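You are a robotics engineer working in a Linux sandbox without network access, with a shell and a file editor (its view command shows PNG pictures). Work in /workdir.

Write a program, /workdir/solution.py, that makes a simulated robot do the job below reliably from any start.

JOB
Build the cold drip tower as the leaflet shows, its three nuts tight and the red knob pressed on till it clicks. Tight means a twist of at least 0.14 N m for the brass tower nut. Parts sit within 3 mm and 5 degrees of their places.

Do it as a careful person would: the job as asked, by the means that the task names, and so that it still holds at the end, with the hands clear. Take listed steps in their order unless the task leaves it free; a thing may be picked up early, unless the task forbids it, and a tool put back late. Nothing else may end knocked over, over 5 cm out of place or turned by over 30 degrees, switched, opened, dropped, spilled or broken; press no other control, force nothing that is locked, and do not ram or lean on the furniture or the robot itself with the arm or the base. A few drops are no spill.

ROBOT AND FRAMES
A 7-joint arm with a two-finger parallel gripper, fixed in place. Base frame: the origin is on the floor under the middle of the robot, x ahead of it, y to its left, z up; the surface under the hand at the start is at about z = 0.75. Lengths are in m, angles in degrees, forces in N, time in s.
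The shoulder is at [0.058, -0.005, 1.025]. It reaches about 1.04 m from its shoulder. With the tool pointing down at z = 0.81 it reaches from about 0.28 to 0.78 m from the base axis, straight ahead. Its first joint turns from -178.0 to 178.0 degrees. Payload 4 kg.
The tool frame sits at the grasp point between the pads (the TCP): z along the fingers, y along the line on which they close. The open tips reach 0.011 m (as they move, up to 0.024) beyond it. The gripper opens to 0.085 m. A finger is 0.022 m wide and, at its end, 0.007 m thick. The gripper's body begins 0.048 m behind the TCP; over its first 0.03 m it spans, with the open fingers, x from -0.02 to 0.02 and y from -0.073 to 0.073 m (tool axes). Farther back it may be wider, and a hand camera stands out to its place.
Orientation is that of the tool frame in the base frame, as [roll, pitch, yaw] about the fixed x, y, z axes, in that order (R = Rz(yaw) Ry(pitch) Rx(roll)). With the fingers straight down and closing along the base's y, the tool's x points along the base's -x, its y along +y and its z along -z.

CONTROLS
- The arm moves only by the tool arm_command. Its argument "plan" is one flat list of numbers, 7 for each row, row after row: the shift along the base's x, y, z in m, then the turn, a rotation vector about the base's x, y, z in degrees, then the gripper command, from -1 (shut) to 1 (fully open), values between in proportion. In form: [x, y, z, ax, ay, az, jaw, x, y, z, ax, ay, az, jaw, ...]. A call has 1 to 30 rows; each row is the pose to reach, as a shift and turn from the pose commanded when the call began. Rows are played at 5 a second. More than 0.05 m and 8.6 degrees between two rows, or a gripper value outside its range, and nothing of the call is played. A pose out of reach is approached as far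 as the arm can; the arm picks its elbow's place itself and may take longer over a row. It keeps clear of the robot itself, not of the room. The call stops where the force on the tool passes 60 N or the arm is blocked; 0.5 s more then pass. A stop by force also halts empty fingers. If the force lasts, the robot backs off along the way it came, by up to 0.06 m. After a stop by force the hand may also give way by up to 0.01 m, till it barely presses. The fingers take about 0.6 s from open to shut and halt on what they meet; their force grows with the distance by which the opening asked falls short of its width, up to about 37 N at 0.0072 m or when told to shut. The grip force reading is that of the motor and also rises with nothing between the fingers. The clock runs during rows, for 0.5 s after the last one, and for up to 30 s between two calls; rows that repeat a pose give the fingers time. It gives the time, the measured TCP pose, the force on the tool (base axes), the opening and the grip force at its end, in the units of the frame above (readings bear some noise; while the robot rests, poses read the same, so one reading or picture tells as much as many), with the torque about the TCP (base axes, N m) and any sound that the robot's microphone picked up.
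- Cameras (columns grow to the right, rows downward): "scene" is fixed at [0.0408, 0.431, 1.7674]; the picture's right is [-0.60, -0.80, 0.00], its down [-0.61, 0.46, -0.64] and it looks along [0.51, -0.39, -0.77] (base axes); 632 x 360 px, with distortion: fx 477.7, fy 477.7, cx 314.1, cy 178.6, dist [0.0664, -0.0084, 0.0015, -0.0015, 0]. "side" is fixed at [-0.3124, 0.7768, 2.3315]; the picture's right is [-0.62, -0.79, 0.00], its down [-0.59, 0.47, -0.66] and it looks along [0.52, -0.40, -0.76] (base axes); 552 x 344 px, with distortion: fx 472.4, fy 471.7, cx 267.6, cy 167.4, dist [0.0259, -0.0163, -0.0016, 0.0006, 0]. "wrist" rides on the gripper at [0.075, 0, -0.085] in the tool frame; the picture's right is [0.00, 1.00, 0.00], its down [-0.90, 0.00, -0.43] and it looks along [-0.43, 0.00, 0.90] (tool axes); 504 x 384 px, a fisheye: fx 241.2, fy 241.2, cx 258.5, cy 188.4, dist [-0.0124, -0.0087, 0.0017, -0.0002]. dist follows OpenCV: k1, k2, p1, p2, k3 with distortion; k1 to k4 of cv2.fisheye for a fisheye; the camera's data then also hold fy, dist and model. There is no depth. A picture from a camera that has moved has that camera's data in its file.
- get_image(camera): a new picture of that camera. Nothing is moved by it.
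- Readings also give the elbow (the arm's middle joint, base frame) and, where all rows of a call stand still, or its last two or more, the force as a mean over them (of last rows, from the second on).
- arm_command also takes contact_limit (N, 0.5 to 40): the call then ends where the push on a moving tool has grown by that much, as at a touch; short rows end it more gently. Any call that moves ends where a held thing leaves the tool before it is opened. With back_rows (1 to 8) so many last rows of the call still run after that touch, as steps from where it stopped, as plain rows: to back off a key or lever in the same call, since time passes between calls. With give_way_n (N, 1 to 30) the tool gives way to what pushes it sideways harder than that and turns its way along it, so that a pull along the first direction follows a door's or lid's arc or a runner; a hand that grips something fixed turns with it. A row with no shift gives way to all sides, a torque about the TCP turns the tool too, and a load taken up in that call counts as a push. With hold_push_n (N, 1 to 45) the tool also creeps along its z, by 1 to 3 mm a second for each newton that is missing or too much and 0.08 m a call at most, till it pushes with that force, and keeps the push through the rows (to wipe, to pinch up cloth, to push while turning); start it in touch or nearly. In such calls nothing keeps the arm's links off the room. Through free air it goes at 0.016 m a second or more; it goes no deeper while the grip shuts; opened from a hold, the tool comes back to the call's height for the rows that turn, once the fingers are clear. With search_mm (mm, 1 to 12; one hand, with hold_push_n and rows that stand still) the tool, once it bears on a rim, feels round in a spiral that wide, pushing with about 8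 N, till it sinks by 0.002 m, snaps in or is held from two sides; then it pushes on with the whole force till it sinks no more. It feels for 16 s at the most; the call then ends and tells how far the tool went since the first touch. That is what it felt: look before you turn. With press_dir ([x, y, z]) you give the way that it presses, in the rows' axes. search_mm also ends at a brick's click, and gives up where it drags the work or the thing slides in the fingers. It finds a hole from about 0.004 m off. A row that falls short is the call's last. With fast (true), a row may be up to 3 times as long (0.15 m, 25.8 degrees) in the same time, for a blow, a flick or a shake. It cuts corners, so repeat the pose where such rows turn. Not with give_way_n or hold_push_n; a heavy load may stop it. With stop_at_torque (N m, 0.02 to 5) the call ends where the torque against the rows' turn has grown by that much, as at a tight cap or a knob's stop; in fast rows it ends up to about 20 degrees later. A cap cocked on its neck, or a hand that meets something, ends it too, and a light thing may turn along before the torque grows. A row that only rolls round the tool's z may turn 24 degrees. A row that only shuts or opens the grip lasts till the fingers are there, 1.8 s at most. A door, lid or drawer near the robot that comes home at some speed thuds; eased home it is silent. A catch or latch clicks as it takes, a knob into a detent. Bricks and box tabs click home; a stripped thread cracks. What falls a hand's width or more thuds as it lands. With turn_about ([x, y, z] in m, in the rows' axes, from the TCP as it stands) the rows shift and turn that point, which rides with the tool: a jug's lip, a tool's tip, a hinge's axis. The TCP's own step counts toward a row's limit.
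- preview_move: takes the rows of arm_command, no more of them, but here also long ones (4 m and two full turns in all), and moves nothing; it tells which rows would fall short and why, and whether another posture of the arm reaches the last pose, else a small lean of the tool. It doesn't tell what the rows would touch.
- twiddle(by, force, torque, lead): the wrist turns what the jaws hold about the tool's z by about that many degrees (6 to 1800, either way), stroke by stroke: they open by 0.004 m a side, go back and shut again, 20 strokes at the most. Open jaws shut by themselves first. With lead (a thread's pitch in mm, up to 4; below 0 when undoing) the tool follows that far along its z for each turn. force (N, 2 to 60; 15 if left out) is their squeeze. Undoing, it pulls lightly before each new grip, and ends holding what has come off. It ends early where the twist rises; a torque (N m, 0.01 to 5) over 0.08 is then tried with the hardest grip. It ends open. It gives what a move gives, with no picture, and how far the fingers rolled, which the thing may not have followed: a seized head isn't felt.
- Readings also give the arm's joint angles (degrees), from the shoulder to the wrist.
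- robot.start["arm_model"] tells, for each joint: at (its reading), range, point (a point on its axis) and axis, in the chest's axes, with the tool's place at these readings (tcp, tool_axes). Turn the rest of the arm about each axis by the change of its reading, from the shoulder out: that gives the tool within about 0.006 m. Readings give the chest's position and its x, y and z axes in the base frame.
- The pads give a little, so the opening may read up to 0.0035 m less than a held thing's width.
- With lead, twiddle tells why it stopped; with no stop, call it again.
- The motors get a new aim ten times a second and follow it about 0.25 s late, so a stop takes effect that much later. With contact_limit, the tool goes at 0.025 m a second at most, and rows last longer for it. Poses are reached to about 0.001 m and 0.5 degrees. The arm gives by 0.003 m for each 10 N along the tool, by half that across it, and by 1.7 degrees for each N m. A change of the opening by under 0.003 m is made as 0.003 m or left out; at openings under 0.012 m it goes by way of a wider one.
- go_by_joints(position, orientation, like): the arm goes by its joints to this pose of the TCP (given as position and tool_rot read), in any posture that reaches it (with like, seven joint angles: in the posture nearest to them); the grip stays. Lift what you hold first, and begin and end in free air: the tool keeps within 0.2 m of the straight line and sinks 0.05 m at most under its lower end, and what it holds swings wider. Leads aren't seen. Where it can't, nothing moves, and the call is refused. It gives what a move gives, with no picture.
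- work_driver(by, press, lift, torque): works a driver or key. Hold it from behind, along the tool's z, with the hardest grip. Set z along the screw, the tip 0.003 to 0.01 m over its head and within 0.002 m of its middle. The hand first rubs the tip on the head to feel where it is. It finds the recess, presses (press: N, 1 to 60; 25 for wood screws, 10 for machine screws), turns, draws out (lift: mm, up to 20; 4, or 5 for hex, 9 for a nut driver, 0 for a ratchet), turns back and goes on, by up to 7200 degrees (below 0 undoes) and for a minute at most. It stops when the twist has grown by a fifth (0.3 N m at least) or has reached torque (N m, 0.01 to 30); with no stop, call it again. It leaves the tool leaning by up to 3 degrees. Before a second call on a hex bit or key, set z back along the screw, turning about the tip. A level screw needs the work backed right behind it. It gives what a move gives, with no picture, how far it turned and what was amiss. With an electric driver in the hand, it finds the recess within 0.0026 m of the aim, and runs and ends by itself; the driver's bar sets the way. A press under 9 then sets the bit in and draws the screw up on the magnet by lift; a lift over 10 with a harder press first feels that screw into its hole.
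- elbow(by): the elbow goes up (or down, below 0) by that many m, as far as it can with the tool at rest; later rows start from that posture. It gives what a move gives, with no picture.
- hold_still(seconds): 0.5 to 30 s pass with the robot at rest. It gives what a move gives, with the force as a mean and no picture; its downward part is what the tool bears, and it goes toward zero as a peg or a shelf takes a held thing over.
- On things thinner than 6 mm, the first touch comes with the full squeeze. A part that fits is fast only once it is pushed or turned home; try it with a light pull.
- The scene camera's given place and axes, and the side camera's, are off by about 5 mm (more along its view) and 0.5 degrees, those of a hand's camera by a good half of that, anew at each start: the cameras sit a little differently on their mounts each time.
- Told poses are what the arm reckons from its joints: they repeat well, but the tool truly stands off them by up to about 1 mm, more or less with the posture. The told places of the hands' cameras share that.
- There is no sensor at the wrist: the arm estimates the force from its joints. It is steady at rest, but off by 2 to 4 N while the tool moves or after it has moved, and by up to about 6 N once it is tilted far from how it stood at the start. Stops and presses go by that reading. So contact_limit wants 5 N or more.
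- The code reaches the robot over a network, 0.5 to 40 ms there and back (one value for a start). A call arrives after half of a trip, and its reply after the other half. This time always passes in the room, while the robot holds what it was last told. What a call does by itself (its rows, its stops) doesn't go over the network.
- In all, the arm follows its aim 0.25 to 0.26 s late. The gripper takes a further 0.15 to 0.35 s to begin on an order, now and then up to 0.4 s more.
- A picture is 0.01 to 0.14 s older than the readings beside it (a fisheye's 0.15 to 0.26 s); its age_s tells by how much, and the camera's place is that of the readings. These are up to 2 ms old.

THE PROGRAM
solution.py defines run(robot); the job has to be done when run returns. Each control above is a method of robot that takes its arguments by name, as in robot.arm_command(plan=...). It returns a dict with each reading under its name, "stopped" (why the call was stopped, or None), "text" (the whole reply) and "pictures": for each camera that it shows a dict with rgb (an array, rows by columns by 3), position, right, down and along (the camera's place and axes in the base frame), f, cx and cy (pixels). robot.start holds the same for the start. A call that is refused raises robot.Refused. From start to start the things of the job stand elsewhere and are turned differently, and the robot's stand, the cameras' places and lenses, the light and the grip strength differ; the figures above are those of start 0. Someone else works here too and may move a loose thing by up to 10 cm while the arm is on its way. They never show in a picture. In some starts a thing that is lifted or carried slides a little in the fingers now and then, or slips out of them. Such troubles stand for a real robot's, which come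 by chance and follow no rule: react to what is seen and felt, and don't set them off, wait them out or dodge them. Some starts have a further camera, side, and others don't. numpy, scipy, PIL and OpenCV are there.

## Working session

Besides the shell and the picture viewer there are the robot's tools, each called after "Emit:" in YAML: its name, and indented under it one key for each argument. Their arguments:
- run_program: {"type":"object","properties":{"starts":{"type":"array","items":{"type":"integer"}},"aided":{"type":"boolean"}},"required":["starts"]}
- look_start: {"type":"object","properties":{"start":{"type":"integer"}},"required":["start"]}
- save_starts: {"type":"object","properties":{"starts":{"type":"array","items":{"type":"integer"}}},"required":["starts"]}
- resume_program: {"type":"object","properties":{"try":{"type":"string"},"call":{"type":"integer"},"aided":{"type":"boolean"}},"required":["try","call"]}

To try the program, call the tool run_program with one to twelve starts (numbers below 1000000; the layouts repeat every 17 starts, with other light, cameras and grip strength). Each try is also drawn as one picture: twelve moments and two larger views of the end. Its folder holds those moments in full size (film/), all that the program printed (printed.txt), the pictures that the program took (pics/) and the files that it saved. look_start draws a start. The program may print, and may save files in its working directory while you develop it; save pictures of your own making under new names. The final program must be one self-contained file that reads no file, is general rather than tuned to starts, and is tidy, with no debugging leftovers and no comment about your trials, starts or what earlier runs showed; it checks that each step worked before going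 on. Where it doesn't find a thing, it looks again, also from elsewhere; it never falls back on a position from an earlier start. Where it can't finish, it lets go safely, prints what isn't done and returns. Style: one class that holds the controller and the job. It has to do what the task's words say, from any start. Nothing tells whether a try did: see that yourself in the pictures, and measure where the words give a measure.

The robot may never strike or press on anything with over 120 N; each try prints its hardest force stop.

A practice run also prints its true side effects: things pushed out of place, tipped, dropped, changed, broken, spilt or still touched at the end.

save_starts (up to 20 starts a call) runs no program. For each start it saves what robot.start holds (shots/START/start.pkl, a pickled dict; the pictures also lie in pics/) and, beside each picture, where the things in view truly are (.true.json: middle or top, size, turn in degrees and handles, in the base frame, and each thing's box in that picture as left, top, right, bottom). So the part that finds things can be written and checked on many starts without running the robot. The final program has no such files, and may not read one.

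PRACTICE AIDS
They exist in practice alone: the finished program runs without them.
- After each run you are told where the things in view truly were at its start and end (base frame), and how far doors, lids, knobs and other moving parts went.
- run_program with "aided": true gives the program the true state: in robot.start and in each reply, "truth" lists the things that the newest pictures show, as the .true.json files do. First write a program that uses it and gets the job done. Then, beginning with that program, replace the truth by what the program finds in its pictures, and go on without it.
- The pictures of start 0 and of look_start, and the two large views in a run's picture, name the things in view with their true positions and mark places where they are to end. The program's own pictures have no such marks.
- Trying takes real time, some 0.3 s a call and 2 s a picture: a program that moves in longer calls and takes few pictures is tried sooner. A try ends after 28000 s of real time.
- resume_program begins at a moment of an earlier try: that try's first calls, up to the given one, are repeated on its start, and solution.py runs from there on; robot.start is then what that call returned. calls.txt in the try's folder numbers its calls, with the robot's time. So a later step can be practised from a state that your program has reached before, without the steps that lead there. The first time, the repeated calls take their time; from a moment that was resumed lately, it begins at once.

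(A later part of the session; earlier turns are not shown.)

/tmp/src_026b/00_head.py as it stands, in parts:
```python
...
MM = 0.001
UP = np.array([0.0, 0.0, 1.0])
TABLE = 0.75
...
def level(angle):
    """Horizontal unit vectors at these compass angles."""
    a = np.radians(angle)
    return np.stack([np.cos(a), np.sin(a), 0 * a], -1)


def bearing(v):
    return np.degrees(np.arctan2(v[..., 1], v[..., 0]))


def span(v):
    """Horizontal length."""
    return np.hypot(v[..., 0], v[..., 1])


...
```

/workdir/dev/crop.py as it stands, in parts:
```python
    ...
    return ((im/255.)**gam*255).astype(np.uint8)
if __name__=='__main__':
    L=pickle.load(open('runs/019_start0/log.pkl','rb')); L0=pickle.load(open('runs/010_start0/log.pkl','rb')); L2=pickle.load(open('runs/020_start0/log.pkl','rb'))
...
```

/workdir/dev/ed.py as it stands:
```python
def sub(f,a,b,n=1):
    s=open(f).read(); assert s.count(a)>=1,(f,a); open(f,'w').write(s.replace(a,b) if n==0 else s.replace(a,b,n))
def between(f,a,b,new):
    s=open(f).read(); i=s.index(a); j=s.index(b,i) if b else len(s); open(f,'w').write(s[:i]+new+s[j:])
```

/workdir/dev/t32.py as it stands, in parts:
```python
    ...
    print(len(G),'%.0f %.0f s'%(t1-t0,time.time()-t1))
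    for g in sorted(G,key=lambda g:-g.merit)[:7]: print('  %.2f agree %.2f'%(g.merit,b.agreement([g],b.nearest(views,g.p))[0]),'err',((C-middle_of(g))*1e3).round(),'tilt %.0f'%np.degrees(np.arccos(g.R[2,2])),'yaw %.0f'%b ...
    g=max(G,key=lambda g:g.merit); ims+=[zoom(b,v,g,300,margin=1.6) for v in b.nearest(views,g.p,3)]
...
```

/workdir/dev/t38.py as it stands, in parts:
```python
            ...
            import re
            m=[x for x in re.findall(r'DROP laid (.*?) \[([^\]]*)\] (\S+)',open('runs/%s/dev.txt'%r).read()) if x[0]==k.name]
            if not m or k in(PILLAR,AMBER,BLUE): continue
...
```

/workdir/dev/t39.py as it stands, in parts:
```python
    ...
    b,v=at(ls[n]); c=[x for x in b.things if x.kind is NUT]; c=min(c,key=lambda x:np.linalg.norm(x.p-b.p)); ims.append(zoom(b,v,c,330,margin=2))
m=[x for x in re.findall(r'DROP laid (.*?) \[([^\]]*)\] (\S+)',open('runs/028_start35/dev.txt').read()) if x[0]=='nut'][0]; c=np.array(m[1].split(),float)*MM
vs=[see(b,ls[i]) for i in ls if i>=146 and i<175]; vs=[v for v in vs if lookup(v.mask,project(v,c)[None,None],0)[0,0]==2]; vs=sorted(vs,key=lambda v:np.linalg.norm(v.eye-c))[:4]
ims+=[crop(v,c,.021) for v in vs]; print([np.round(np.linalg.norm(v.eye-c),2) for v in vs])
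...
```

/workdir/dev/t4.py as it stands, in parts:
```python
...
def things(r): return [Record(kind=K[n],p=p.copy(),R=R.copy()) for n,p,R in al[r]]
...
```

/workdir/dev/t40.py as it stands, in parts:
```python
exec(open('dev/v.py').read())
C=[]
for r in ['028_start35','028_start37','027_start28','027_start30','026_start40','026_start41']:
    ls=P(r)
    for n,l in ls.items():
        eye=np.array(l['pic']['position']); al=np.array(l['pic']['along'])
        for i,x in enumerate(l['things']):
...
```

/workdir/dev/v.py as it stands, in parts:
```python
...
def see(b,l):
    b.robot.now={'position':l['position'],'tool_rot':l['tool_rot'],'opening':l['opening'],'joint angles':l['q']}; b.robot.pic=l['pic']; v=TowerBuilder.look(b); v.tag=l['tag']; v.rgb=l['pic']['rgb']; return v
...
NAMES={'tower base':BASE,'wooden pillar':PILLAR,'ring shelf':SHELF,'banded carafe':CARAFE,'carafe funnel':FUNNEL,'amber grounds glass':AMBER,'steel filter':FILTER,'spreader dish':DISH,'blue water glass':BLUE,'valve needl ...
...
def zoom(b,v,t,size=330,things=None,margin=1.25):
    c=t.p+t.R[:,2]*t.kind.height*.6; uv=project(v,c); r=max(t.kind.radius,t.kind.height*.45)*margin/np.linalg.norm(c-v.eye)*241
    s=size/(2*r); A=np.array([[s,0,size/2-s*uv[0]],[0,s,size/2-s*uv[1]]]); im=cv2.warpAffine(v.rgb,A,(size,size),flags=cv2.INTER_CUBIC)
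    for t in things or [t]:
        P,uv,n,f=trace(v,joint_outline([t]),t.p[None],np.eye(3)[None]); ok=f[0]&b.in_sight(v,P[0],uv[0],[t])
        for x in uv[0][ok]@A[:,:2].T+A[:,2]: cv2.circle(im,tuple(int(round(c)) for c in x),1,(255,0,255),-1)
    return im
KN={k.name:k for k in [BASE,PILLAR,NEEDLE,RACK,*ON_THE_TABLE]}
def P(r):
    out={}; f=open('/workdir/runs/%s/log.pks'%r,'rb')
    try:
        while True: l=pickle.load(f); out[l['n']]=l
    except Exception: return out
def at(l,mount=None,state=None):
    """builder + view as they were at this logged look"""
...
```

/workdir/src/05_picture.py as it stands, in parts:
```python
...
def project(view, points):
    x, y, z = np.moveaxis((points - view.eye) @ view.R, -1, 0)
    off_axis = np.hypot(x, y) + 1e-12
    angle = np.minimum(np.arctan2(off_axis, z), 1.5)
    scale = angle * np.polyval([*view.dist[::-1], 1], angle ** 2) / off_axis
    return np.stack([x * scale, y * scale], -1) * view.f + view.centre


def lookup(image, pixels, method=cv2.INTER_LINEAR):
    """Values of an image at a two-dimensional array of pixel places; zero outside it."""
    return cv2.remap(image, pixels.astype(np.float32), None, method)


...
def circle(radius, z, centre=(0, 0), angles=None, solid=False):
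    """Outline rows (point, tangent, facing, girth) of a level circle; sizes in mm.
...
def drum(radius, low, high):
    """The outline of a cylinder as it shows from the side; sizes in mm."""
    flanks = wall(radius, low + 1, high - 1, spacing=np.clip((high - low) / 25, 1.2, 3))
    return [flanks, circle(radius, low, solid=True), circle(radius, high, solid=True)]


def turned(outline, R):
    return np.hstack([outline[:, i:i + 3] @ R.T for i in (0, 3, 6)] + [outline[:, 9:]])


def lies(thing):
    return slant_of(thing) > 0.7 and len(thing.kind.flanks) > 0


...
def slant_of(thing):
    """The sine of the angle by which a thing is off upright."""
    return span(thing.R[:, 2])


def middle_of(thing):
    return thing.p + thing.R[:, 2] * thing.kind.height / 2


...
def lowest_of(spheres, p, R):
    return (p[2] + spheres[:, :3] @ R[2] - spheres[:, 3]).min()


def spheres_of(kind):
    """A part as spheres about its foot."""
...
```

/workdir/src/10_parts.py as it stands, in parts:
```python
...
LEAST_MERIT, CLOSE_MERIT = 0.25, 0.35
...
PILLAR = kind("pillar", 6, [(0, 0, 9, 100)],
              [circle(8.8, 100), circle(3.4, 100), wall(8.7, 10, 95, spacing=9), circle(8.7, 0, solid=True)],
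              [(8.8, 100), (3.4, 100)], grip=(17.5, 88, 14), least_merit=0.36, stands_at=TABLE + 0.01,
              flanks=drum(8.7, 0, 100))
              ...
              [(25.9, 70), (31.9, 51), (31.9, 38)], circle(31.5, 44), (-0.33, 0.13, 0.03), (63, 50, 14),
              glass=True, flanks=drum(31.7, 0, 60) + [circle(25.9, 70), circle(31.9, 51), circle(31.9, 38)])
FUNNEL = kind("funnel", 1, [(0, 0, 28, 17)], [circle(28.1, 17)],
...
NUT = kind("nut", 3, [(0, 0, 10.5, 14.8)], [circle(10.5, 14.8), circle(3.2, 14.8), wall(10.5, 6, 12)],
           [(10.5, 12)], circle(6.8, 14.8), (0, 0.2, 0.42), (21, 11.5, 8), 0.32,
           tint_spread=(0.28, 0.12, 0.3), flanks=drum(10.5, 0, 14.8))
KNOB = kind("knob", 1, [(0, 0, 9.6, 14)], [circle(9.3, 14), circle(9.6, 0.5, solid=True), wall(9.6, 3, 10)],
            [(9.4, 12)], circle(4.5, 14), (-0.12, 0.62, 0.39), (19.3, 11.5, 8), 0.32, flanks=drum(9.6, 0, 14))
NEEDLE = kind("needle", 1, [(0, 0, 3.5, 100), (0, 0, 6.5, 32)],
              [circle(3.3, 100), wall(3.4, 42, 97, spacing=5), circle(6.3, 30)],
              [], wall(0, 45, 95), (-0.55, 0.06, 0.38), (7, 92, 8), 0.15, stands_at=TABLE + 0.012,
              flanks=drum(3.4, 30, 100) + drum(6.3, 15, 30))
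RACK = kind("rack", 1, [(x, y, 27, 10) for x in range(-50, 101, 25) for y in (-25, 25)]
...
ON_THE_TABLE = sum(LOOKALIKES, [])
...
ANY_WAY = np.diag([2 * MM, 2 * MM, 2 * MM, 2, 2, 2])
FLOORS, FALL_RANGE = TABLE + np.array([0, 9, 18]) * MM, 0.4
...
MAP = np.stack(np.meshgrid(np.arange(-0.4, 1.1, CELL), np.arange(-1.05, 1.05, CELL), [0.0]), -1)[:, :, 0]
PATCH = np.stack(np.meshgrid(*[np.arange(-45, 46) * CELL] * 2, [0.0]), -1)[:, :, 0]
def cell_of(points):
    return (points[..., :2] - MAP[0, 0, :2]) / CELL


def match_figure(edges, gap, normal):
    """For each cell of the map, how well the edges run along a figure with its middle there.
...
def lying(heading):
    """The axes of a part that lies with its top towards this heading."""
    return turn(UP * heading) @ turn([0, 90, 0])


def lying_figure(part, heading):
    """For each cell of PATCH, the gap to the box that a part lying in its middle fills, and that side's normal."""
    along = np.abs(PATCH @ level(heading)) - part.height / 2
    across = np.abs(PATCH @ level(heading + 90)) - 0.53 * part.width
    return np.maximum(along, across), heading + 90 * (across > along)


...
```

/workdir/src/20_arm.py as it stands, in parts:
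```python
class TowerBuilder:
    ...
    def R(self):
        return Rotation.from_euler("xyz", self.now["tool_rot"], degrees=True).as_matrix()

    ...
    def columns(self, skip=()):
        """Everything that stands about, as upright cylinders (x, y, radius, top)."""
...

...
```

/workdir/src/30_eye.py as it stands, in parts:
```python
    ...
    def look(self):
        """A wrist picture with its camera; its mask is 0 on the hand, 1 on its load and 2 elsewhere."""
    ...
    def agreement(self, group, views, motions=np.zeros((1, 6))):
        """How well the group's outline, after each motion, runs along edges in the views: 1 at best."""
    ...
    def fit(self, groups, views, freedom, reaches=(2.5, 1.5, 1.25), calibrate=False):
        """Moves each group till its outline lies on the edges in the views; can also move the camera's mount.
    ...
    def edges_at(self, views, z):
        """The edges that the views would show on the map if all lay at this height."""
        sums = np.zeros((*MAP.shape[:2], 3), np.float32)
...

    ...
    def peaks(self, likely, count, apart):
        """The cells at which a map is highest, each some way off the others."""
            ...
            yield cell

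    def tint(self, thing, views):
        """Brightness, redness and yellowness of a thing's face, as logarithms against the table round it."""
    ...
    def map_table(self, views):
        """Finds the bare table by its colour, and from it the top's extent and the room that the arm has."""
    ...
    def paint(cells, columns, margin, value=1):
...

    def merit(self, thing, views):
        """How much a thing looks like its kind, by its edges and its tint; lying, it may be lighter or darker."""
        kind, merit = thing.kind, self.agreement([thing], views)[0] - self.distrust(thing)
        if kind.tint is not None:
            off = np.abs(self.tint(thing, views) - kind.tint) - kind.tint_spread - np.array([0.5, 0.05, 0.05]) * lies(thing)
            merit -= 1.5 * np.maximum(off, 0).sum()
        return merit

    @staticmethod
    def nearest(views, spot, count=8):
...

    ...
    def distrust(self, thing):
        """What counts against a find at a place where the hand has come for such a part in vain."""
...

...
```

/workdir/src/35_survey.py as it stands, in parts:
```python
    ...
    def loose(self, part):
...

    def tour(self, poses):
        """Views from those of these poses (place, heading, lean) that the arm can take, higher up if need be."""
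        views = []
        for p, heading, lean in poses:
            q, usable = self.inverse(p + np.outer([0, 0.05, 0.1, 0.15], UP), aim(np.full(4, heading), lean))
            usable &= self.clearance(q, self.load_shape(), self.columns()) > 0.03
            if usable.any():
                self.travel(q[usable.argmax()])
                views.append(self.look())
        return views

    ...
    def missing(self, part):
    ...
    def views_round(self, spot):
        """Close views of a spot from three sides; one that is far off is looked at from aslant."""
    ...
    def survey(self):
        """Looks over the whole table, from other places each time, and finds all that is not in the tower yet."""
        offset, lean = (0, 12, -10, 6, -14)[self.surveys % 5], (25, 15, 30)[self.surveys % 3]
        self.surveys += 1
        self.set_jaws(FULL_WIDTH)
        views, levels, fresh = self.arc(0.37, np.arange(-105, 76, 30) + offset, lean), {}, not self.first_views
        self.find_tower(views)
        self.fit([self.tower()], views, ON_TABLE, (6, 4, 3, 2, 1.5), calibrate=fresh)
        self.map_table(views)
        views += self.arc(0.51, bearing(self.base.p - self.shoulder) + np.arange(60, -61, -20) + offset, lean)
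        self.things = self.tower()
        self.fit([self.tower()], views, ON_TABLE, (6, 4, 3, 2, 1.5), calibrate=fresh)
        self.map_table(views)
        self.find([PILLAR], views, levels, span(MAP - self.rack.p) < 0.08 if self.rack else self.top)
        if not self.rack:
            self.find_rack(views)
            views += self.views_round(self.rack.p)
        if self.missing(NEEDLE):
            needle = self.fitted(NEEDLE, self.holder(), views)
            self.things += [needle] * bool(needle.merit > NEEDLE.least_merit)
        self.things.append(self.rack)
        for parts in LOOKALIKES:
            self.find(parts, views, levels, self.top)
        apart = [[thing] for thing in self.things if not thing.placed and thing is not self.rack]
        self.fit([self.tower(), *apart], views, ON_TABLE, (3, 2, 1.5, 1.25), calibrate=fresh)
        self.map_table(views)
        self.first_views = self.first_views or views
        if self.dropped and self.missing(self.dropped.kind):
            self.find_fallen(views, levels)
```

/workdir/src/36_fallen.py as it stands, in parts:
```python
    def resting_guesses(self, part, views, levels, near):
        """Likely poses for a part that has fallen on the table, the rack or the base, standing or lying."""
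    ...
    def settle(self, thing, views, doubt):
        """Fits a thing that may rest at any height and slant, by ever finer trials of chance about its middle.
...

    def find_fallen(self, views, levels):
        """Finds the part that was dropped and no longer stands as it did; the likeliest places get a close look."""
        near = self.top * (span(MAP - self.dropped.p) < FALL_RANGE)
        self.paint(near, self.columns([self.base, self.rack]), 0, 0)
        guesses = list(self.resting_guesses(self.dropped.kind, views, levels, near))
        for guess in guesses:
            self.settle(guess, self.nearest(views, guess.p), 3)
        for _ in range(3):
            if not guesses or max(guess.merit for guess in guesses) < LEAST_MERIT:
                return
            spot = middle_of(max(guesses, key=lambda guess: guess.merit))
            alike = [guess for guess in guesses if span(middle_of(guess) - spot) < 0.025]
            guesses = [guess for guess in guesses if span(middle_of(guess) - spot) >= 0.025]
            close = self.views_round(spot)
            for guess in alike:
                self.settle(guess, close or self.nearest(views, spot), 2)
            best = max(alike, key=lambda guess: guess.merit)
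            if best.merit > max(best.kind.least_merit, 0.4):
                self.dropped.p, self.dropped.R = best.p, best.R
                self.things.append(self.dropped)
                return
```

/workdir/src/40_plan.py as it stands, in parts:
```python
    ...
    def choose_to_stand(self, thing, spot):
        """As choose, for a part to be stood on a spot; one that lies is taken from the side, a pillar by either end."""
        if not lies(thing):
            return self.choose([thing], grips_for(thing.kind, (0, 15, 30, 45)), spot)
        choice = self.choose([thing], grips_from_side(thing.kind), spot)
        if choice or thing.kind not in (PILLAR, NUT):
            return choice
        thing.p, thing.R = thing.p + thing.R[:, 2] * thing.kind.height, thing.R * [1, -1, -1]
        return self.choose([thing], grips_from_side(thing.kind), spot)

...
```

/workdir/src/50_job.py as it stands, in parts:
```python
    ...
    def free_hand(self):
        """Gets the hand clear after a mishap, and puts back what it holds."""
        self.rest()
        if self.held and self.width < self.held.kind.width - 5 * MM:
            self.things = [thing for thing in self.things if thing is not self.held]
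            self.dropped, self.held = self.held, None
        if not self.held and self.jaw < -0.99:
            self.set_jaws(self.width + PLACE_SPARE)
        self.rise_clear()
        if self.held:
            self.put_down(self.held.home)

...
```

View /tmp/a.png

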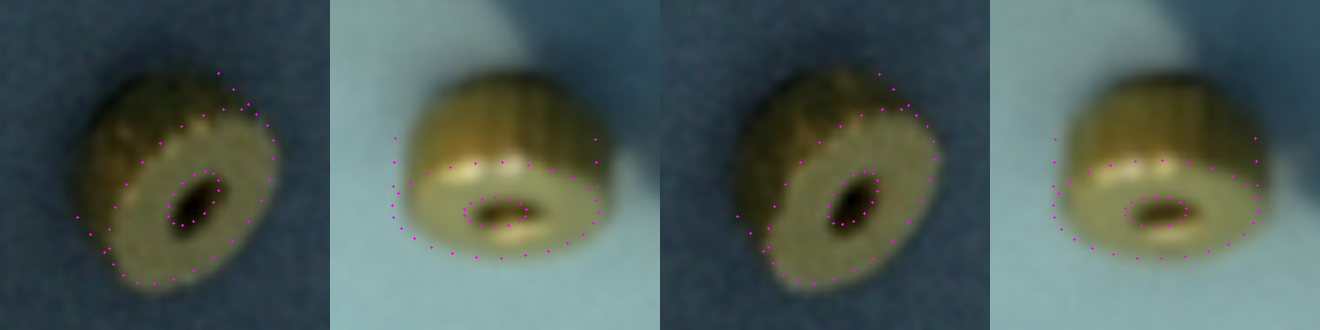

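```bash
cd /workdir && cat > dev/t41.py <<'E'
exec(open('dev/v.py').read())
import re
def cases(r):
    txt=open('runs/%s/dev.txt'%r).read()
    return [(r,KN[k],np.array(c.split(),float)*MM,float(y),int(n)) for k,c,y,n in re.findall(r'DROP laid (.*?) \[([^\]]*)\] (\S+)\n\s*\d+ SURVEY from #(\d+)',txt)]
def surveys(ls):
    out=[];cur=[]
    for n,l in ls.items():
        if l['tag']=='survey': cur.append(n)
        elif cur: out.append(cur); cur=[]
    return out+[cur]*bool(cur)
if __name__=='__main__':
  ims=[]
  for r,k,C,yaw,first in sum([cases(r) for r in ('028_start35','028_start37')],[]):
    if k.name.split()[0] not in sys.argv[1].split(','): continue
    ls=P(r); s=[n for n in range(first,first+13) if n in ls and ls[n]['tag']=='survey']; e=s[-1]+1 if s[-1]+1 in ls else s[-1]
    b,_=at(ls[e]); views=[see(b,ls[n]) for n in s]; b.first_views=[see(b,ls[n]) for n in surveys(ls)[0]]
    tr=[t for n in s for t in ls[n]['truth'] if t['tilt']>20 and NAMES[t['name']] is k]
    if tr: C=np.array(tr[0]['centre'])
    print(r,k.name,s[0],s[-1],'yaw %.0f'%yaw, tr and tr[0]['tilt'])
    b.things=[t for t in b.things if slant_of(t)<.1 and span(t.p-C)>.03]; b.dropped=Record(home=Record(p=np.zeros(3)))
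    b.map_table(views); near=(span(MAP-C)<.4)*b.top; b.paint(near,b.columns([b.base,b.rack]),0,0)
    t0=time.time(); G=list(b.resting_guesses(k,views,{},near)); t1=time.time()
    for g in G: g.p0=middle_of(g); b.settle(g,b.nearest(views,g.p),3)
    T=Record(kind=k,R=lying(yaw),p=C-lying(yaw)[:,2]*k.height/2,placed=False,p0=C); b.settle(T,b.nearest(views,T.p),2)
    G.sort(key=lambda g:-g.merit)
    for g in G[:5]+[T]: print('  TRUE'if g is T else '      ','%.2f agree %.2f'%(g.merit,b.agreement([g],b.nearest(views,g.p))[0]),'err',((C-middle_of(g))*1e3).round(),'tilt %.0f'%np.degrees(np.arccos(g.R[2,2])),'yaw %.0f'%bearing(g.R[:,2]),k.tint and b.tint(g,views)-k.tint)
    print('   nearest guess %.0f'%(1e3*min(span(g.p0-C) for g in G)))
    vs=sorted(b.nearest(views,T.p,8),key=lambda v:-int(lookup(v.mask,project(v,C)[None,None],0)[0,0]==2))[:3]
    ims+=[zoom(b,v,T,260,margin=1.7) for v in vs]
  ims+=[ims[0]*0]*(-len(ims)%6)
  cv2.imwrite('/tmp/a%s.png'%sys.argv[2],np.vstack([np.hstack(ims[i:i+6]) for i in range(0,len(ims),6)])[...,::-1])
E
python3 - <<'E'
exec(open('dev/ed.py').read())
sub('src/10_parts.py','flanks=drum(10.5, 0, 14.8))','flanks=drum(10.5, 5, 14.8) + drum(6.5, 0, 5)[:2])')
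sub('src/10_parts.py','flanks=drum(31.7, 0, 60) + [circle(25.9, 70), circle(31.9, 51), circle(31.9, 38)])','flanks=drum(31.9, 38, 51) + drum(31.7, 0, 60)[:2] + [circle(25.9, 70)])')
sub('src/40_plan.py','thing.kind not in (PILLAR, NUT)','thing.kind is not PILLAR')
E
(python3 dev/t41.py needle,nut 1 > /tmp/o1 2>&1 &  python3 dev/t41.py carafe,knob 2 > /tmp/o2 2>&1; wait); cat /tmp/o1 /tmp/o2
```

```text
028_start35 needle 40 52 yaw -23 93
       0.52 agree 0.52 err [11. -7. -2.] tilt 88 yaw -27 [0.21 0.17 0.12]
       0.37 agree 0.45 err [-4.  0. -5.] tilt 84 yaw 156 [ 0.29  0.1  -0.01]
       0.32 agree 0.44 err [-4.  1. -6.] tilt 82 yaw 156 [ 0.28  0.09 -0.03]
       0.32 agree 0.52 err [ 13. 114. -13.] tilt 73 yaw -70 [ 0.12  0.3  -0.1 ]
       0.31 agree 0.52 err [ 13. 114. -11.] tilt 77 yaw -70 [ 0.12  0.31 -0.1 ]
  TRUE 0.26 agree 0.54 err [-1. -0. -6.] tilt 100 yaw -24 [0.29 0.15 0.08]
   nearest guess 1
028_start35 nut 146 158 yaw 151 []
       0.18 agree 0.18 err [141. 121.  -8.] tilt 99 yaw -34 [-0.16  0.11 -0.19]
       0.13 agree 0.13 err [139. 122. -11.] tilt 75 yaw 125 [-0.6   0.15 -0.13]
       0.11 agree 0.26 err [147. 249.  -1.] tilt 93 yaw 103 [ 0.   -0.2  -0.42]
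       0.10 agree 0.10 err [115. 103.  -6.] tilt 107 yaw 139 [ 0.01  0.16 -0.15]
       0.07 agree 0.22 err [-280.  -18.   -6.] tilt 68 yaw -152 [ 0.   -0.2  -0.42]
  TRUE 0.16 agree 0.33 err [3. 0. 1.] tilt 84 yaw 153 [-0.87 -0.09 -0.07]
   nearest guess 68
028_start35 knob 22 34 yaw 26 []
       0.63 agree 0.63 err [-1.  1.  0.] tilt 7 yaw -52 [-0.03 -0.02 -0.01]
       0.63 agree 0.63 err [-1.  1.  0.] tilt 7 yaw -51 [-0.03 -0.02 -0.01]
       0.63 agree 0.63 err [-1.  2.  0.] tilt 15 yaw -55 [-0.   -0.03 -0.02]
       0.56 agree 0.57 err [-0.  2.  1.] tilt 92 yaw 27 [-0.42 -0.05 -0.07]
       0.56 agree 0.56 err [0. 2. 1.] tilt 96 yaw 30 [-0.42 -0.04 -0.06]
  TRUE 0.56 agree 0.56 err [-0.  2.  1.] tilt 92 yaw 28 [-0.42 -0.06 -0.07]
   nearest guess 3
028_start35 carafe 128 140 yaw -43 90
       0.36 agree 0.35 err [ 12. -11.  -1.] tilt 95 yaw 139 [ 0.47 -0.13 -0.04]
       0.36 agree 0.35 err [ 11. -11.  -1.] tilt 95 yaw 140 [ 0.46 -0.12 -0.04]
       0.34 agree 0.34 err [ 21. -22.  -3.] tilt 83 yaw -39 [ 0.44 -0.12 -0.06]
       0.28 agree 0.31 err [ 2. -2. -4.] tilt 81 yaw 126 [ 0.57 -0.1  -0.04]
       0.27 agree 0.27 err [  9. -35. -21.] tilt 102 yaw 43 [ 0.46 -0.14 -0.04]
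  TRUE 0.03 agree 0.53 err [-0. -0. -1.] tilt 88 yaw -43 [0.1  0.4  0.29]
   nearest guess 2
028_start37 carafe 37 49 yaw -162 90
       0.25 agree 0.25 err [ 1. -6. -3.] tilt 83 yaw 16 [ 0.37 -0.08 -0.04]
       0.20 agree 0.20 err [ 149. -137.  -17.] tilt 88 yaw 131 [ 0.32 -0.02 -0.06]
       0.20 agree 0.20 err [ 149. -137.  -17.] tilt 88 yaw 130 [ 0.32 -0.02 -0.06]
       0.15 agree 0.14 err [ 104. -145.    0.] tilt 90 yaw -136 [ 0.31 -0.12 -0.03]
       0.14 agree 0.14 err [-129. -139.   -0.] tilt 89 yaw -138 [ 0.33 -0.13 -0.03]
  TRUE -0.18 agree 0.54 err [ 0. -0. -0.] tilt 89 yaw -163 [0.12 0.49 0.36]
   nearest guess 1
028_start37 knob 99 111 yaw -135 []
       0.62 agree 0.62 err [ 1. -1.  1.] tilt 5 yaw 173 [-0.08 -0.04 -0.01]
       0.58 agree 0.58 err [ 0. -1.  2.] tilt 5 yaw 1 [ 0.01 -0.03 -0.02]
       0.58 agree 0.58 err [ 1. -2.  1.] tilt 102 yaw -44 [ 0.03 -0.1  -0.05]
       0.56 agree 0.57 err [ 0. -1.  1.] tilt 81 yaw 139 [-0.61 -0.03 -0.04]
       0.53 agree 0.53 err [ 0. -1.  1.] tilt 90 yaw -46 [ 0.03 -0.12 -0.07]
  TRUE 0.51 agree 0.51 err [-0. -2.  1.] tilt 91 yaw -134 [-0.16 -0.14 -0.07]
   nearest guess 0
```

```bash
cd /workdir && cat > dev/t42.py <<'E'
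exec(open('dev/t41.py').read().split("if __name__")[0])
r='028_start35'; ls=P(r); first0=surveys(ls)[0]
for r,k,C,yaw,first in cases(r):
    if k is NUT:
        s=list(range(first,first+13)); b,_=at(ls[s[-1]+1]); views=[see(b,ls[n]) for n in s]; b.first_views=[see(b,ls[n]) for n in first0]; b.map_table(views)
        print([(round(span(v.eye-C),2),round(v.eye[2]-C[2],2),int(lookup(v.mask,project(v,C)[None,None],0)[0,0])) for v in views])
        near=(span(MAP-C)<.4)*b.top; b.paint(near,b.columns([b.base,b.rack]),0,0); print('near',near[tuple(cell_of(C).astype(int)[::-1])])
        z=TABLE+.0105; E=b.edges_at(views,z); N=E-b.edges_at(b.first_views,z)
        for name,m in (('box',np.dstack([match_figure(N,*lying_figure(k,y)) for y in range(0,180,5)]).max(2)),('ring',match_figure(N,span(PATCH)-.0095,bearing(PATCH)))):
            m=m*near; print(name,'at true %.2f'%m[span(MAP-C)<.008].max(),[(round(float(m[c]),2),int(span(MAP[c]-C)*1e3)) for c in b.peaks(m.copy(),8,.025)])
    if k is NEEDLE:
        b,_=at(ls[53]); b.first_views=[see(b,ls[n]) for n in first0]; b.dropped=Record(home=Record(p=np.zeros(3)))
        print([(n,ls[n]['tag'],(np.array(ls[n]['position'])*1e3).round()) for n in range(53,63)])
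        close=[see(b,ls[n]) for n in (53,54,55)]; C=np.array([t for t in ls[53]['truth'] if NAMES.get(t['name']) is NEEDLE][0]['centre']); ims=[]
        for y in (yaw,yaw+180):
          for off in (0,.011):
            T=Record(kind=k,R=lying(y),p=C-lying(y)[:,2]*k.height/2-off*level(yaw),placed=False); b.settle(T,close,2); g=T
            print('%.2f agree %.2f'%(g.merit,b.agreement([g],close)[0]),'err',((C-middle_of(g))*1e3).round(),'tilt %.0f'%np.degrees(np.arccos(g.R[2,2])),'yaw %.0f'%bearing(g.R[:,2]),b.tint(g,close)-k.tint,'low %.1f'%(1e3*(lowest_of(spheres_of(k),g.p,g.R)-TABLE)))
        T=Record(kind=k,R=lying(yaw),p=C-lying(yaw)[:,2]*k.height/2,placed=False); b.fit([[T]],close,ANY_WAY)
        cv2.imwrite('/tmp/a.png',np.hstack([zoom(b,v,T,520,margin=1.45) for v in close])[...,::-1])
E
python3 dev/t42.py
```

```text
[(53, 'fallen', array([473., -19., 910.])), (54, 'fallen', array([472., -19., 910.])), (55, 'fallen', array([473., -19., 910.])), (56, 'fallen', array([ 470., -140.,  910.])), (57, 'fallen', array([ 470., -140.,  910.])), (58, 'fallen', array([ 470., -140.,  910.])), (59, 'fallen', array([496., -32., 910.])), (60, 'fallen', array([496., -33., 910.])), (61, 'fallen', array([497., -32., 910.])), (62, 'pick', array([ -41., -573.,  871.]))]
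0.24 agree 0.60 err [-1.  1. -4.] tilt 98 yaw -25 [0.51 0.22 0.21] low 0.0
0.19 agree 0.59 err [-1.  0. -4.] tilt 98 yaw -25 [0.51 0.22 0.2 ] low 0.0
0.32 agree 0.47 err [-0. -2. -0.] tilt 92 yaw 158 [0.17 0.2  0.26] low 0.9
0.34 agree 0.48 err [-3. -1. -1.] tilt 89 yaw 157 [0.2  0.2  0.25] low 0.0
[(np.float64(0.88), np.float64(0.42), 0), (np.float64(0.73), np.float64(0.42), 0), (np.float64(0.53), np.float64(0.42), 2), (np.float64(0.32), np.float64(0.42), 2), (np.float64(0.17), np.float64(0.42), 2), (np.float64(0.3), np.float64(0.42), 2), (np.float64(0.51), np.float64(0.42), 2), (np.float64(0.09), np.float64(0.42), 2), (np.float64(0.28), np.float64(0.42), 2), (np.float64(0.47), np.float64(0.42), 2), (np.float64(0.64), np.float64(0.42), 2), (np.float64(0.8), np.float64(0.42), 0), (np.float64(0.93), np.float64(0.42), 2)]
near 1
box at true 0.32 [(0.55, 266), (0.53, 358), (0.52, 286), (0.51, 383), (0.42, 14), (0.42, 341), (0.42, 363), (0.41, 396)]
ring at true 0.34 [(0.58, 274), (0.5, 356), (0.47, 311), (0.42, 14), (0.4, 373), (0.38, 332), (0.36, 198), (0.35, 397)]
```

View /tmp/a.png

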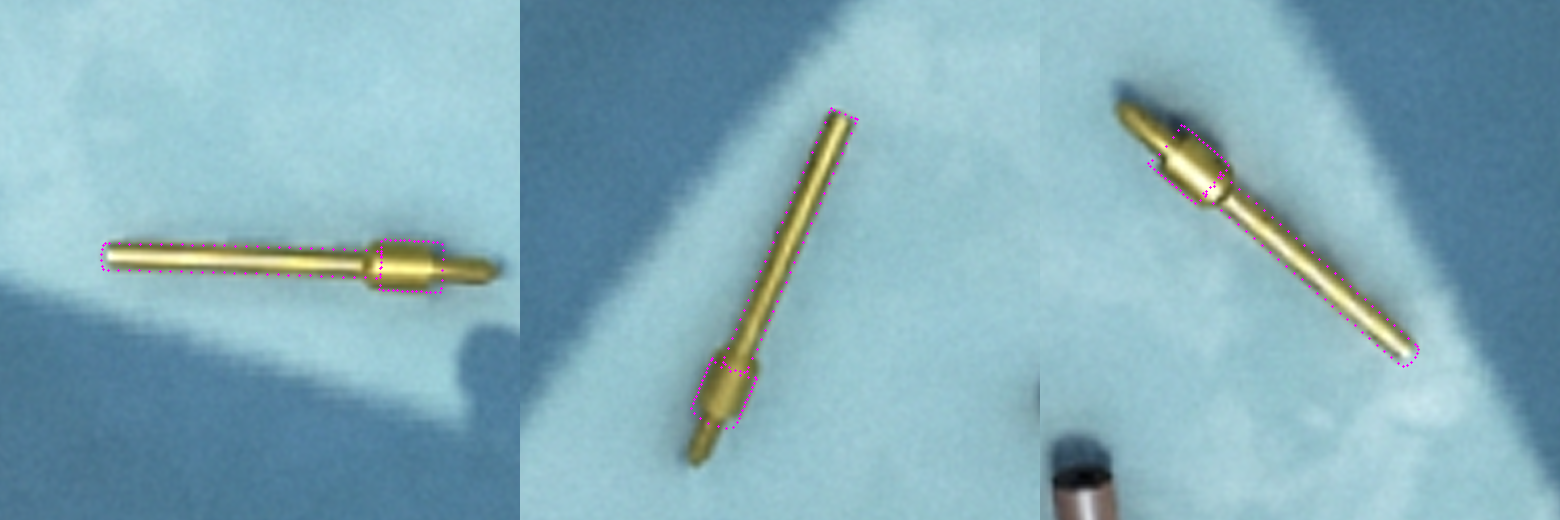

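```bash
cd /workdir && grep -h -o -E "MISHAP.*" runs/*/dev.txt | cut -c1-70 | sort | uniq -c | sort -rn | head -30; grep -l "is not where it was seen" runs/*/dev.txt | tr '\n' ' '; ls runs/026_start40; ls runs | wc -l
```

```text
     12 MISHAP the nut is not between the fingers
     11 MISHAP no pillar is to be seen
     11 MISHAP dropped on purpose
      5 MISHAP the shelf is not where it was seen
      5 MISHAP the hand cannot get at the pillar
      5 MISHAP the hand cannot get at the knob
      5 MISHAP in recovery there is no free way for the arm
      4 MISHAP the nut does not go into its place
      3 MISHAP the hand cannot get at the amber glass
      3 MISHAP stopped in row 4: the held thing left the tool; the commanded p
      3 MISHAP stopped in row 2: the held thing left the tool; the commanded p
      3 MISHAP no shelf is to be seen
      2 MISHAP there is no free way for the arm
      2 MISHAP the fingers did not close on the carafe
      2 MISHAP the amber glass is not where it was seen
      1 MISHAP the tower is no longer where it was seen
      1 MISHAP the pillar is not where it was seen
      1 MISHAP the pillar is not in its place
      1 MISHAP the knob is not in its place
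      1 MISHAP the fingers did not close on the needle
      1 MISHAP the filter is not where it was seen
      1 MISHAP the filter is no longer where it was seen
      1 MISHAP the filter could not be put down
      1 MISHAP the dish is not where it was seen
      1 MISHAP the dish is no longer where it was seen
      1 MISHAP the carafe is not where it was seen
      1 MISHAP the base stands too far off
      1 MISHAP stopped in row 6: the held thing left the tool; the commanded p
      1 MISHAP stopped in row 30: the held thing left the tool; the commanded 
      1 MISHAP stopped in row 29: the held thing left the tool; the commanded 
runs/024_start34/dev.txt runs/026_start40/dev.txt runs/026_start49/dev.txt runs/026_start63/dev.txt runs/027_start28/dev.txt runs/027_start38/dev.txt calls.txt
dev.txt
film
film.png
log.pks
pics
printed.txt
solution.py
68
```

```bash
cd /workdir && grep -E "where it was seen" runs/*/dev.txt | cut -c1-110; cat runs/026_start40/printed.txt | head
```

```text
runs/022_start8/dev.txt: 498 MISHAP the filter is no longer where it was seen
runs/023_start20/dev.txt: 549 MISHAP the dish is no longer where it was seen
runs/023_start24/dev.txt: 896 MISHAP the tower is no longer where it was seen
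runs/024_start34/dev.txt: 518 MISHAP the filter is not where it was seen
runs/026_start40/dev.txt: 722 MISHAP the shelf is not where it was seen
runs/026_start40/dev.txt: 806 MISHAP the shelf is not where it was seen
runs/026_start40/dev.txt:1352 MISHAP the shelf is not where it was seen
runs/026_start40/dev.txt:1432 MISHAP the shelf is not where it was seen
runs/026_start40/dev.txt:1511 MISHAP the shelf is not where it was seen
runs/026_start49/dev.txt: 579 MISHAP the dish is not where it was seen
runs/026_start63/dev.txt:1892 MISHAP the pillar is not where it was seen
runs/027_start28/dev.txt: 686 MISHAP the amber glass is not where it was seen
runs/027_start38/dev.txt: 104 MISHAP the carafe is not where it was seen
runs/027_start38/dev.txt:1074 MISHAP the amber glass is not where it was seen
Mishap: stopped in row 4: the held thing left the tool; the commanded pose is now the measured one
Mishap: the shelf is not where it was seen
Mishap: the shelf is not where it was seen
Mishap: no shelf is to be seen
Mishap: the shelf is not where it was seen
Mishap: the shelf is not where it was seen
Mishap: the shelf is not where it was seen
Mishap: no shelf is to be seen
Mishap: no shelf is to be seen
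Not done: the shelf is not in; the nut is not in; the nut is not in; the nut is not in; the blue glass is not in; the needle is not in; the lid is not in; the knob is not in
```

```bash
cd /workdir && python3 - <<'E'
exec(open('dev/ed.py').read())
sub('src/30_eye.py','''        """How much a thing looks like its kind, by its edges and its tint; lying, it may be lighter or darker."""
        kind, merit = thing.kind, self.agreement([thing], views)[0] - self.distrust(thing)
        if kind.tint is not None:
            off = np.abs(self.tint(thing, views) - kind.tint) - kind.tint_spread - np.array([0.5, 0.05, 0.05]) * lies(thing)
            merit -= 1.5 * np.maximum(off, 0).sum()
        return merit
''','''        """How much a thing looks like its kind, by its edges and its tint; lying, it need only show enough of its hue."""
        kind, merit = thing.kind, self.agreement([thing], views)[0] - self.distrust(thing)
        if kind.tint is None:
            return merit
        tint, hue = self.tint(thing, views), np.array(kind.tint[1:])
        if lies(thing):
            return merit - 0.4 * np.clip(0.6 - tint[1:] @ hue / (hue @ hue), 0, 1)
        return merit - 1.5 * np.maximum(np.abs(tint - kind.tint) - kind.tint_spread, 0).sum()
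''')
sub('src/10_parts.py','flanks=drum(3.4, 30, 100) + drum(6.3, 15, 30))','flanks=drum(3.3, 34, 100) + drum(6, 17, 33) + drum(3, 2, 16)[:2])')
sub('src/10_parts.py','(19.3, 11.5, 8), 0.32, flanks=drum(9.6, 0, 14))','(19.3, 11.5, 8), 0.32,\n            flanks=drum(9.6, 0, 14) + [bore(3.4)])')
sub('src/05_picture.py','''def turned(outline, R):''','''def bore(radius):
    """The outline of a hole in a part's foot; sizes in mm."""
    return circle(radius, 0) - np.r_[np.zeros(6), UP, 0]


def turned(outline, R):''')
sub('src/35_survey.py','''        if self.dropped and self.missing(self.dropped.kind):
            self.find_fallen(views, levels)''','''        if self.dropped and not self.dropped.placed:
            self.find_fallen(views, levels)''')
between('src/36_fallen.py','    def find_fallen(',None,'''    def likeliest_rest(self, views, levels):
        """How the part that was dropped has come to rest, or None; the likeliest places get a close look."""
        way = span(MAP - self.dropped.p) / FALL_RANGE
        near = self.top * (way < 1) * (1 - 0.4 * way)
        self.paint(near, self.columns([self.base, self.rack]), 0, 0)
        guesses = list(self.resting_guesses(self.dropped.kind, views, levels, near))
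        for guess in guesses:
            self.settle(guess, self.nearest(views, guess.p), 3)
        for _ in range(3):
            if not guesses or max(guess.merit for guess in guesses) < 0.8 * LEAST_MERIT:
                break
            spot = middle_of(max(guesses, key=lambda guess: guess.merit))
            alike = [guess for guess in guesses if span(middle_of(guess) - spot) < 0.025]
            guesses = [guess for guess in guesses if span(middle_of(guess) - spot) >= 0.025]
            close = self.views_round(spot)
            for guess in alike:
                self.settle(guess, close or self.nearest(views, spot), 2)
            best = max(alike, key=lambda guess: guess.merit)
            if best.merit > max(best.kind.least_merit, 0.4):
                return best
        return None

    def find_fallen(self, views, levels):
        """Finds the part that was dropped; one that seems to stand again may yet turn out to lie."""
        part, standing = self.dropped.kind, None
        if not self.missing(part):
            if part not in ON_THE_TABLE or not part.flanks:
                return
            standing = min(self.loose(part), key=lambda thing: thing.merit)
            self.forget(standing)
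        found = self.likeliest_rest(views, levels)
        found = found if found and lies(found) else standing or found
        if found:
            self.dropped.p, self.dropped.R, self.dropped.merit = found.p, found.R, found.merit
            self.things.append(self.dropped)
''')
sub('src/35_survey.py','''    def tour(self, poses):''','''    def forget(self, lost):
        self.things = [thing for thing in self.things if thing is not lost]

    def tour(self, poses):''')
sub('src/50_job.py','''            self.things = [thing for thing in self.things if thing is not self.held]
''','''            self.forget(self.held)
''')
E
sed -i 's/near=(span(MAP-C)<.4)\*b.top;/near=(span(MAP-C)<.4)*b.top*(1-span(MAP-C-.1));/' dev/t41.py
(python3 dev/t41.py needle,nut,amber 1 > /tmp/o1 2>&1 &  python3 dev/t41.py carafe,blue 2 > /tmp/o2 2>&1; wait); cat /tmp/o1 /tmp/o2 | awk '/^028/{n=0} n++<4||/TRUE|nearest/'
```

```text
028_start35 needle 40 52 yaw -23 93
       0.48 agree 0.48 err [ 10. 126. -10.] tilt 85 yaw -70 [ 0.14  0.31 -0.08]
       0.47 agree 0.47 err [  9. 126. -15.] tilt 79 yaw -69 [ 0.21  0.3  -0.11]
       0.47 agree 0.47 err [  9. 126. -15.] tilt 80 yaw -68 [ 0.2   0.3  -0.11]
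  TRUE 0.34 agree 0.58 err [-0. -1. -3.] tilt 97 yaw -25 [0.27 0.16 0.11]
   nearest guess 1
028_start35 amber glass 84 96 yaw 60 90
       0.63 agree 0.63 err [1. 0. 0.] tilt 90 yaw 60 [-0.09  0.14  0.08]
       0.63 agree 0.63 err [ 1.  0. -0.] tilt 90 yaw 60 [-0.09  0.14  0.08]
       0.63 agree 0.63 err [ 1. -0. -0.] tilt 90 yaw 60 [-0.09  0.14  0.08]
  TRUE 0.63 agree 0.63 err [ 1.  0. -0.] tilt 90 yaw 60 [-0.09  0.14  0.08]
   nearest guess 6
028_start35 nut 146 158 yaw 151 []
       0.30 agree 0.34 err [ 2. -1.  1.] tilt 80 yaw 176 [-0.85 -0.03  0.05]
       0.19 agree 0.33 err [11. -4.  1.] tilt 69 yaw -30 [-0.33  0.03  0.09]
       0.16 agree 0.33 err [10. -2.  1.] tilt 61 yaw -17 [-0.26  0.03  0.07]
  TRUE 0.33 agree 0.33 err [3. 0. 1.] tilt 84 yaw 153 [-0.87 -0.09 -0.07]
   nearest guess 3
028_start37 amber glass 144 156 yaw 120 90
       0.47 agree 0.47 err [ 1. -2. -1.] tilt 89 yaw 120 [0.25 0.13 0.06]
       0.47 agree 0.47 err [ 1. -2. -1.] tilt 90 yaw 120 [0.25 0.14 0.08]
       0.47 agree 0.47 err [ 1. -2. -1.] tilt 90 yaw 120 [0.25 0.14 0.07]
  TRUE 0.47 agree 0.47 err [ 1. -2. -1.] tilt 90 yaw 120 [0.25 0.14 0.08]
   nearest guess 2
028_start35 blue glass 66 78 yaw 56 90
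       0.51 agree 0.51 err [ 1. -0. -1.] tilt 90 yaw 57 [0.03 0.06 0.  ]
       0.51 agree 0.51 err [ 1. -0. -1.] tilt 90 yaw 57 [ 0.04  0.05 -0.  ]
       0.51 agree 0.51 err [ 1. -0. -1.] tilt 90 yaw 57 [ 0.04  0.05 -0.  ]
  TRUE 0.51 agree 0.51 err [ 1. -0. -1.] tilt 90 yaw 57 [ 0.04  0.05 -0.  ]
   nearest guess 2
028_start35 carafe 128 140 yaw -43 90
       0.53 agree 0.53 err [-0. -0. -1.] tilt 88 yaw -43 [0.11 0.39 0.29]
       0.53 agree 0.53 err [-0. -0. -1.] tilt 88 yaw -43 [0.1  0.4  0.29]
       0.14 agree 0.31 err [ 2. -2. -4.] tilt 81 yaw 126 [ 0.57 -0.1  -0.04]
  TRUE 0.53 agree 0.53 err [-0. -0. -1.] tilt 88 yaw -43 [0.1  0.4  0.29]
   nearest guess 2
028_start37 carafe 37 49 yaw -162 90
       0.54 agree 0.54 err [ 0. -0. -0.] tilt 89 yaw -163 [0.13 0.48 0.36]
       0.54 agree 0.54 err [ 0. -0. -0.] tilt 89 yaw -163 [0.13 0.49 0.36]
       0.54 agree 0.54 err [ 0. -0. -0.] tilt 89 yaw -163 [0.12 0.49 0.36]
  TRUE 0.54 agree 0.54 err [ 0. -0. -0.] tilt 89 yaw -163 [0.12 0.49 0.36]
   nearest guess 2
028_start37 blue glass 54 66 yaw -178 90
       0.47 agree 0.47 err [ 1. -0. -1.] tilt 88 yaw -178 [ 0.15  0.04 -0.01]
       0.46 agree 0.46 err [ 1. -0. -1.] tilt 88 yaw -178 [ 0.15  0.04 -0.01]
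       0.46 agree 0.46 err [ 1. -0. -1.] tilt 88 yaw -178 [ 0.15  0.04 -0.01]
  TRUE 0.47 agree 0.47 err [ 1. -0. -1.] tilt 88 yaw -178 [ 0.15  0.04 -0.01]
   nearest guess 3
```

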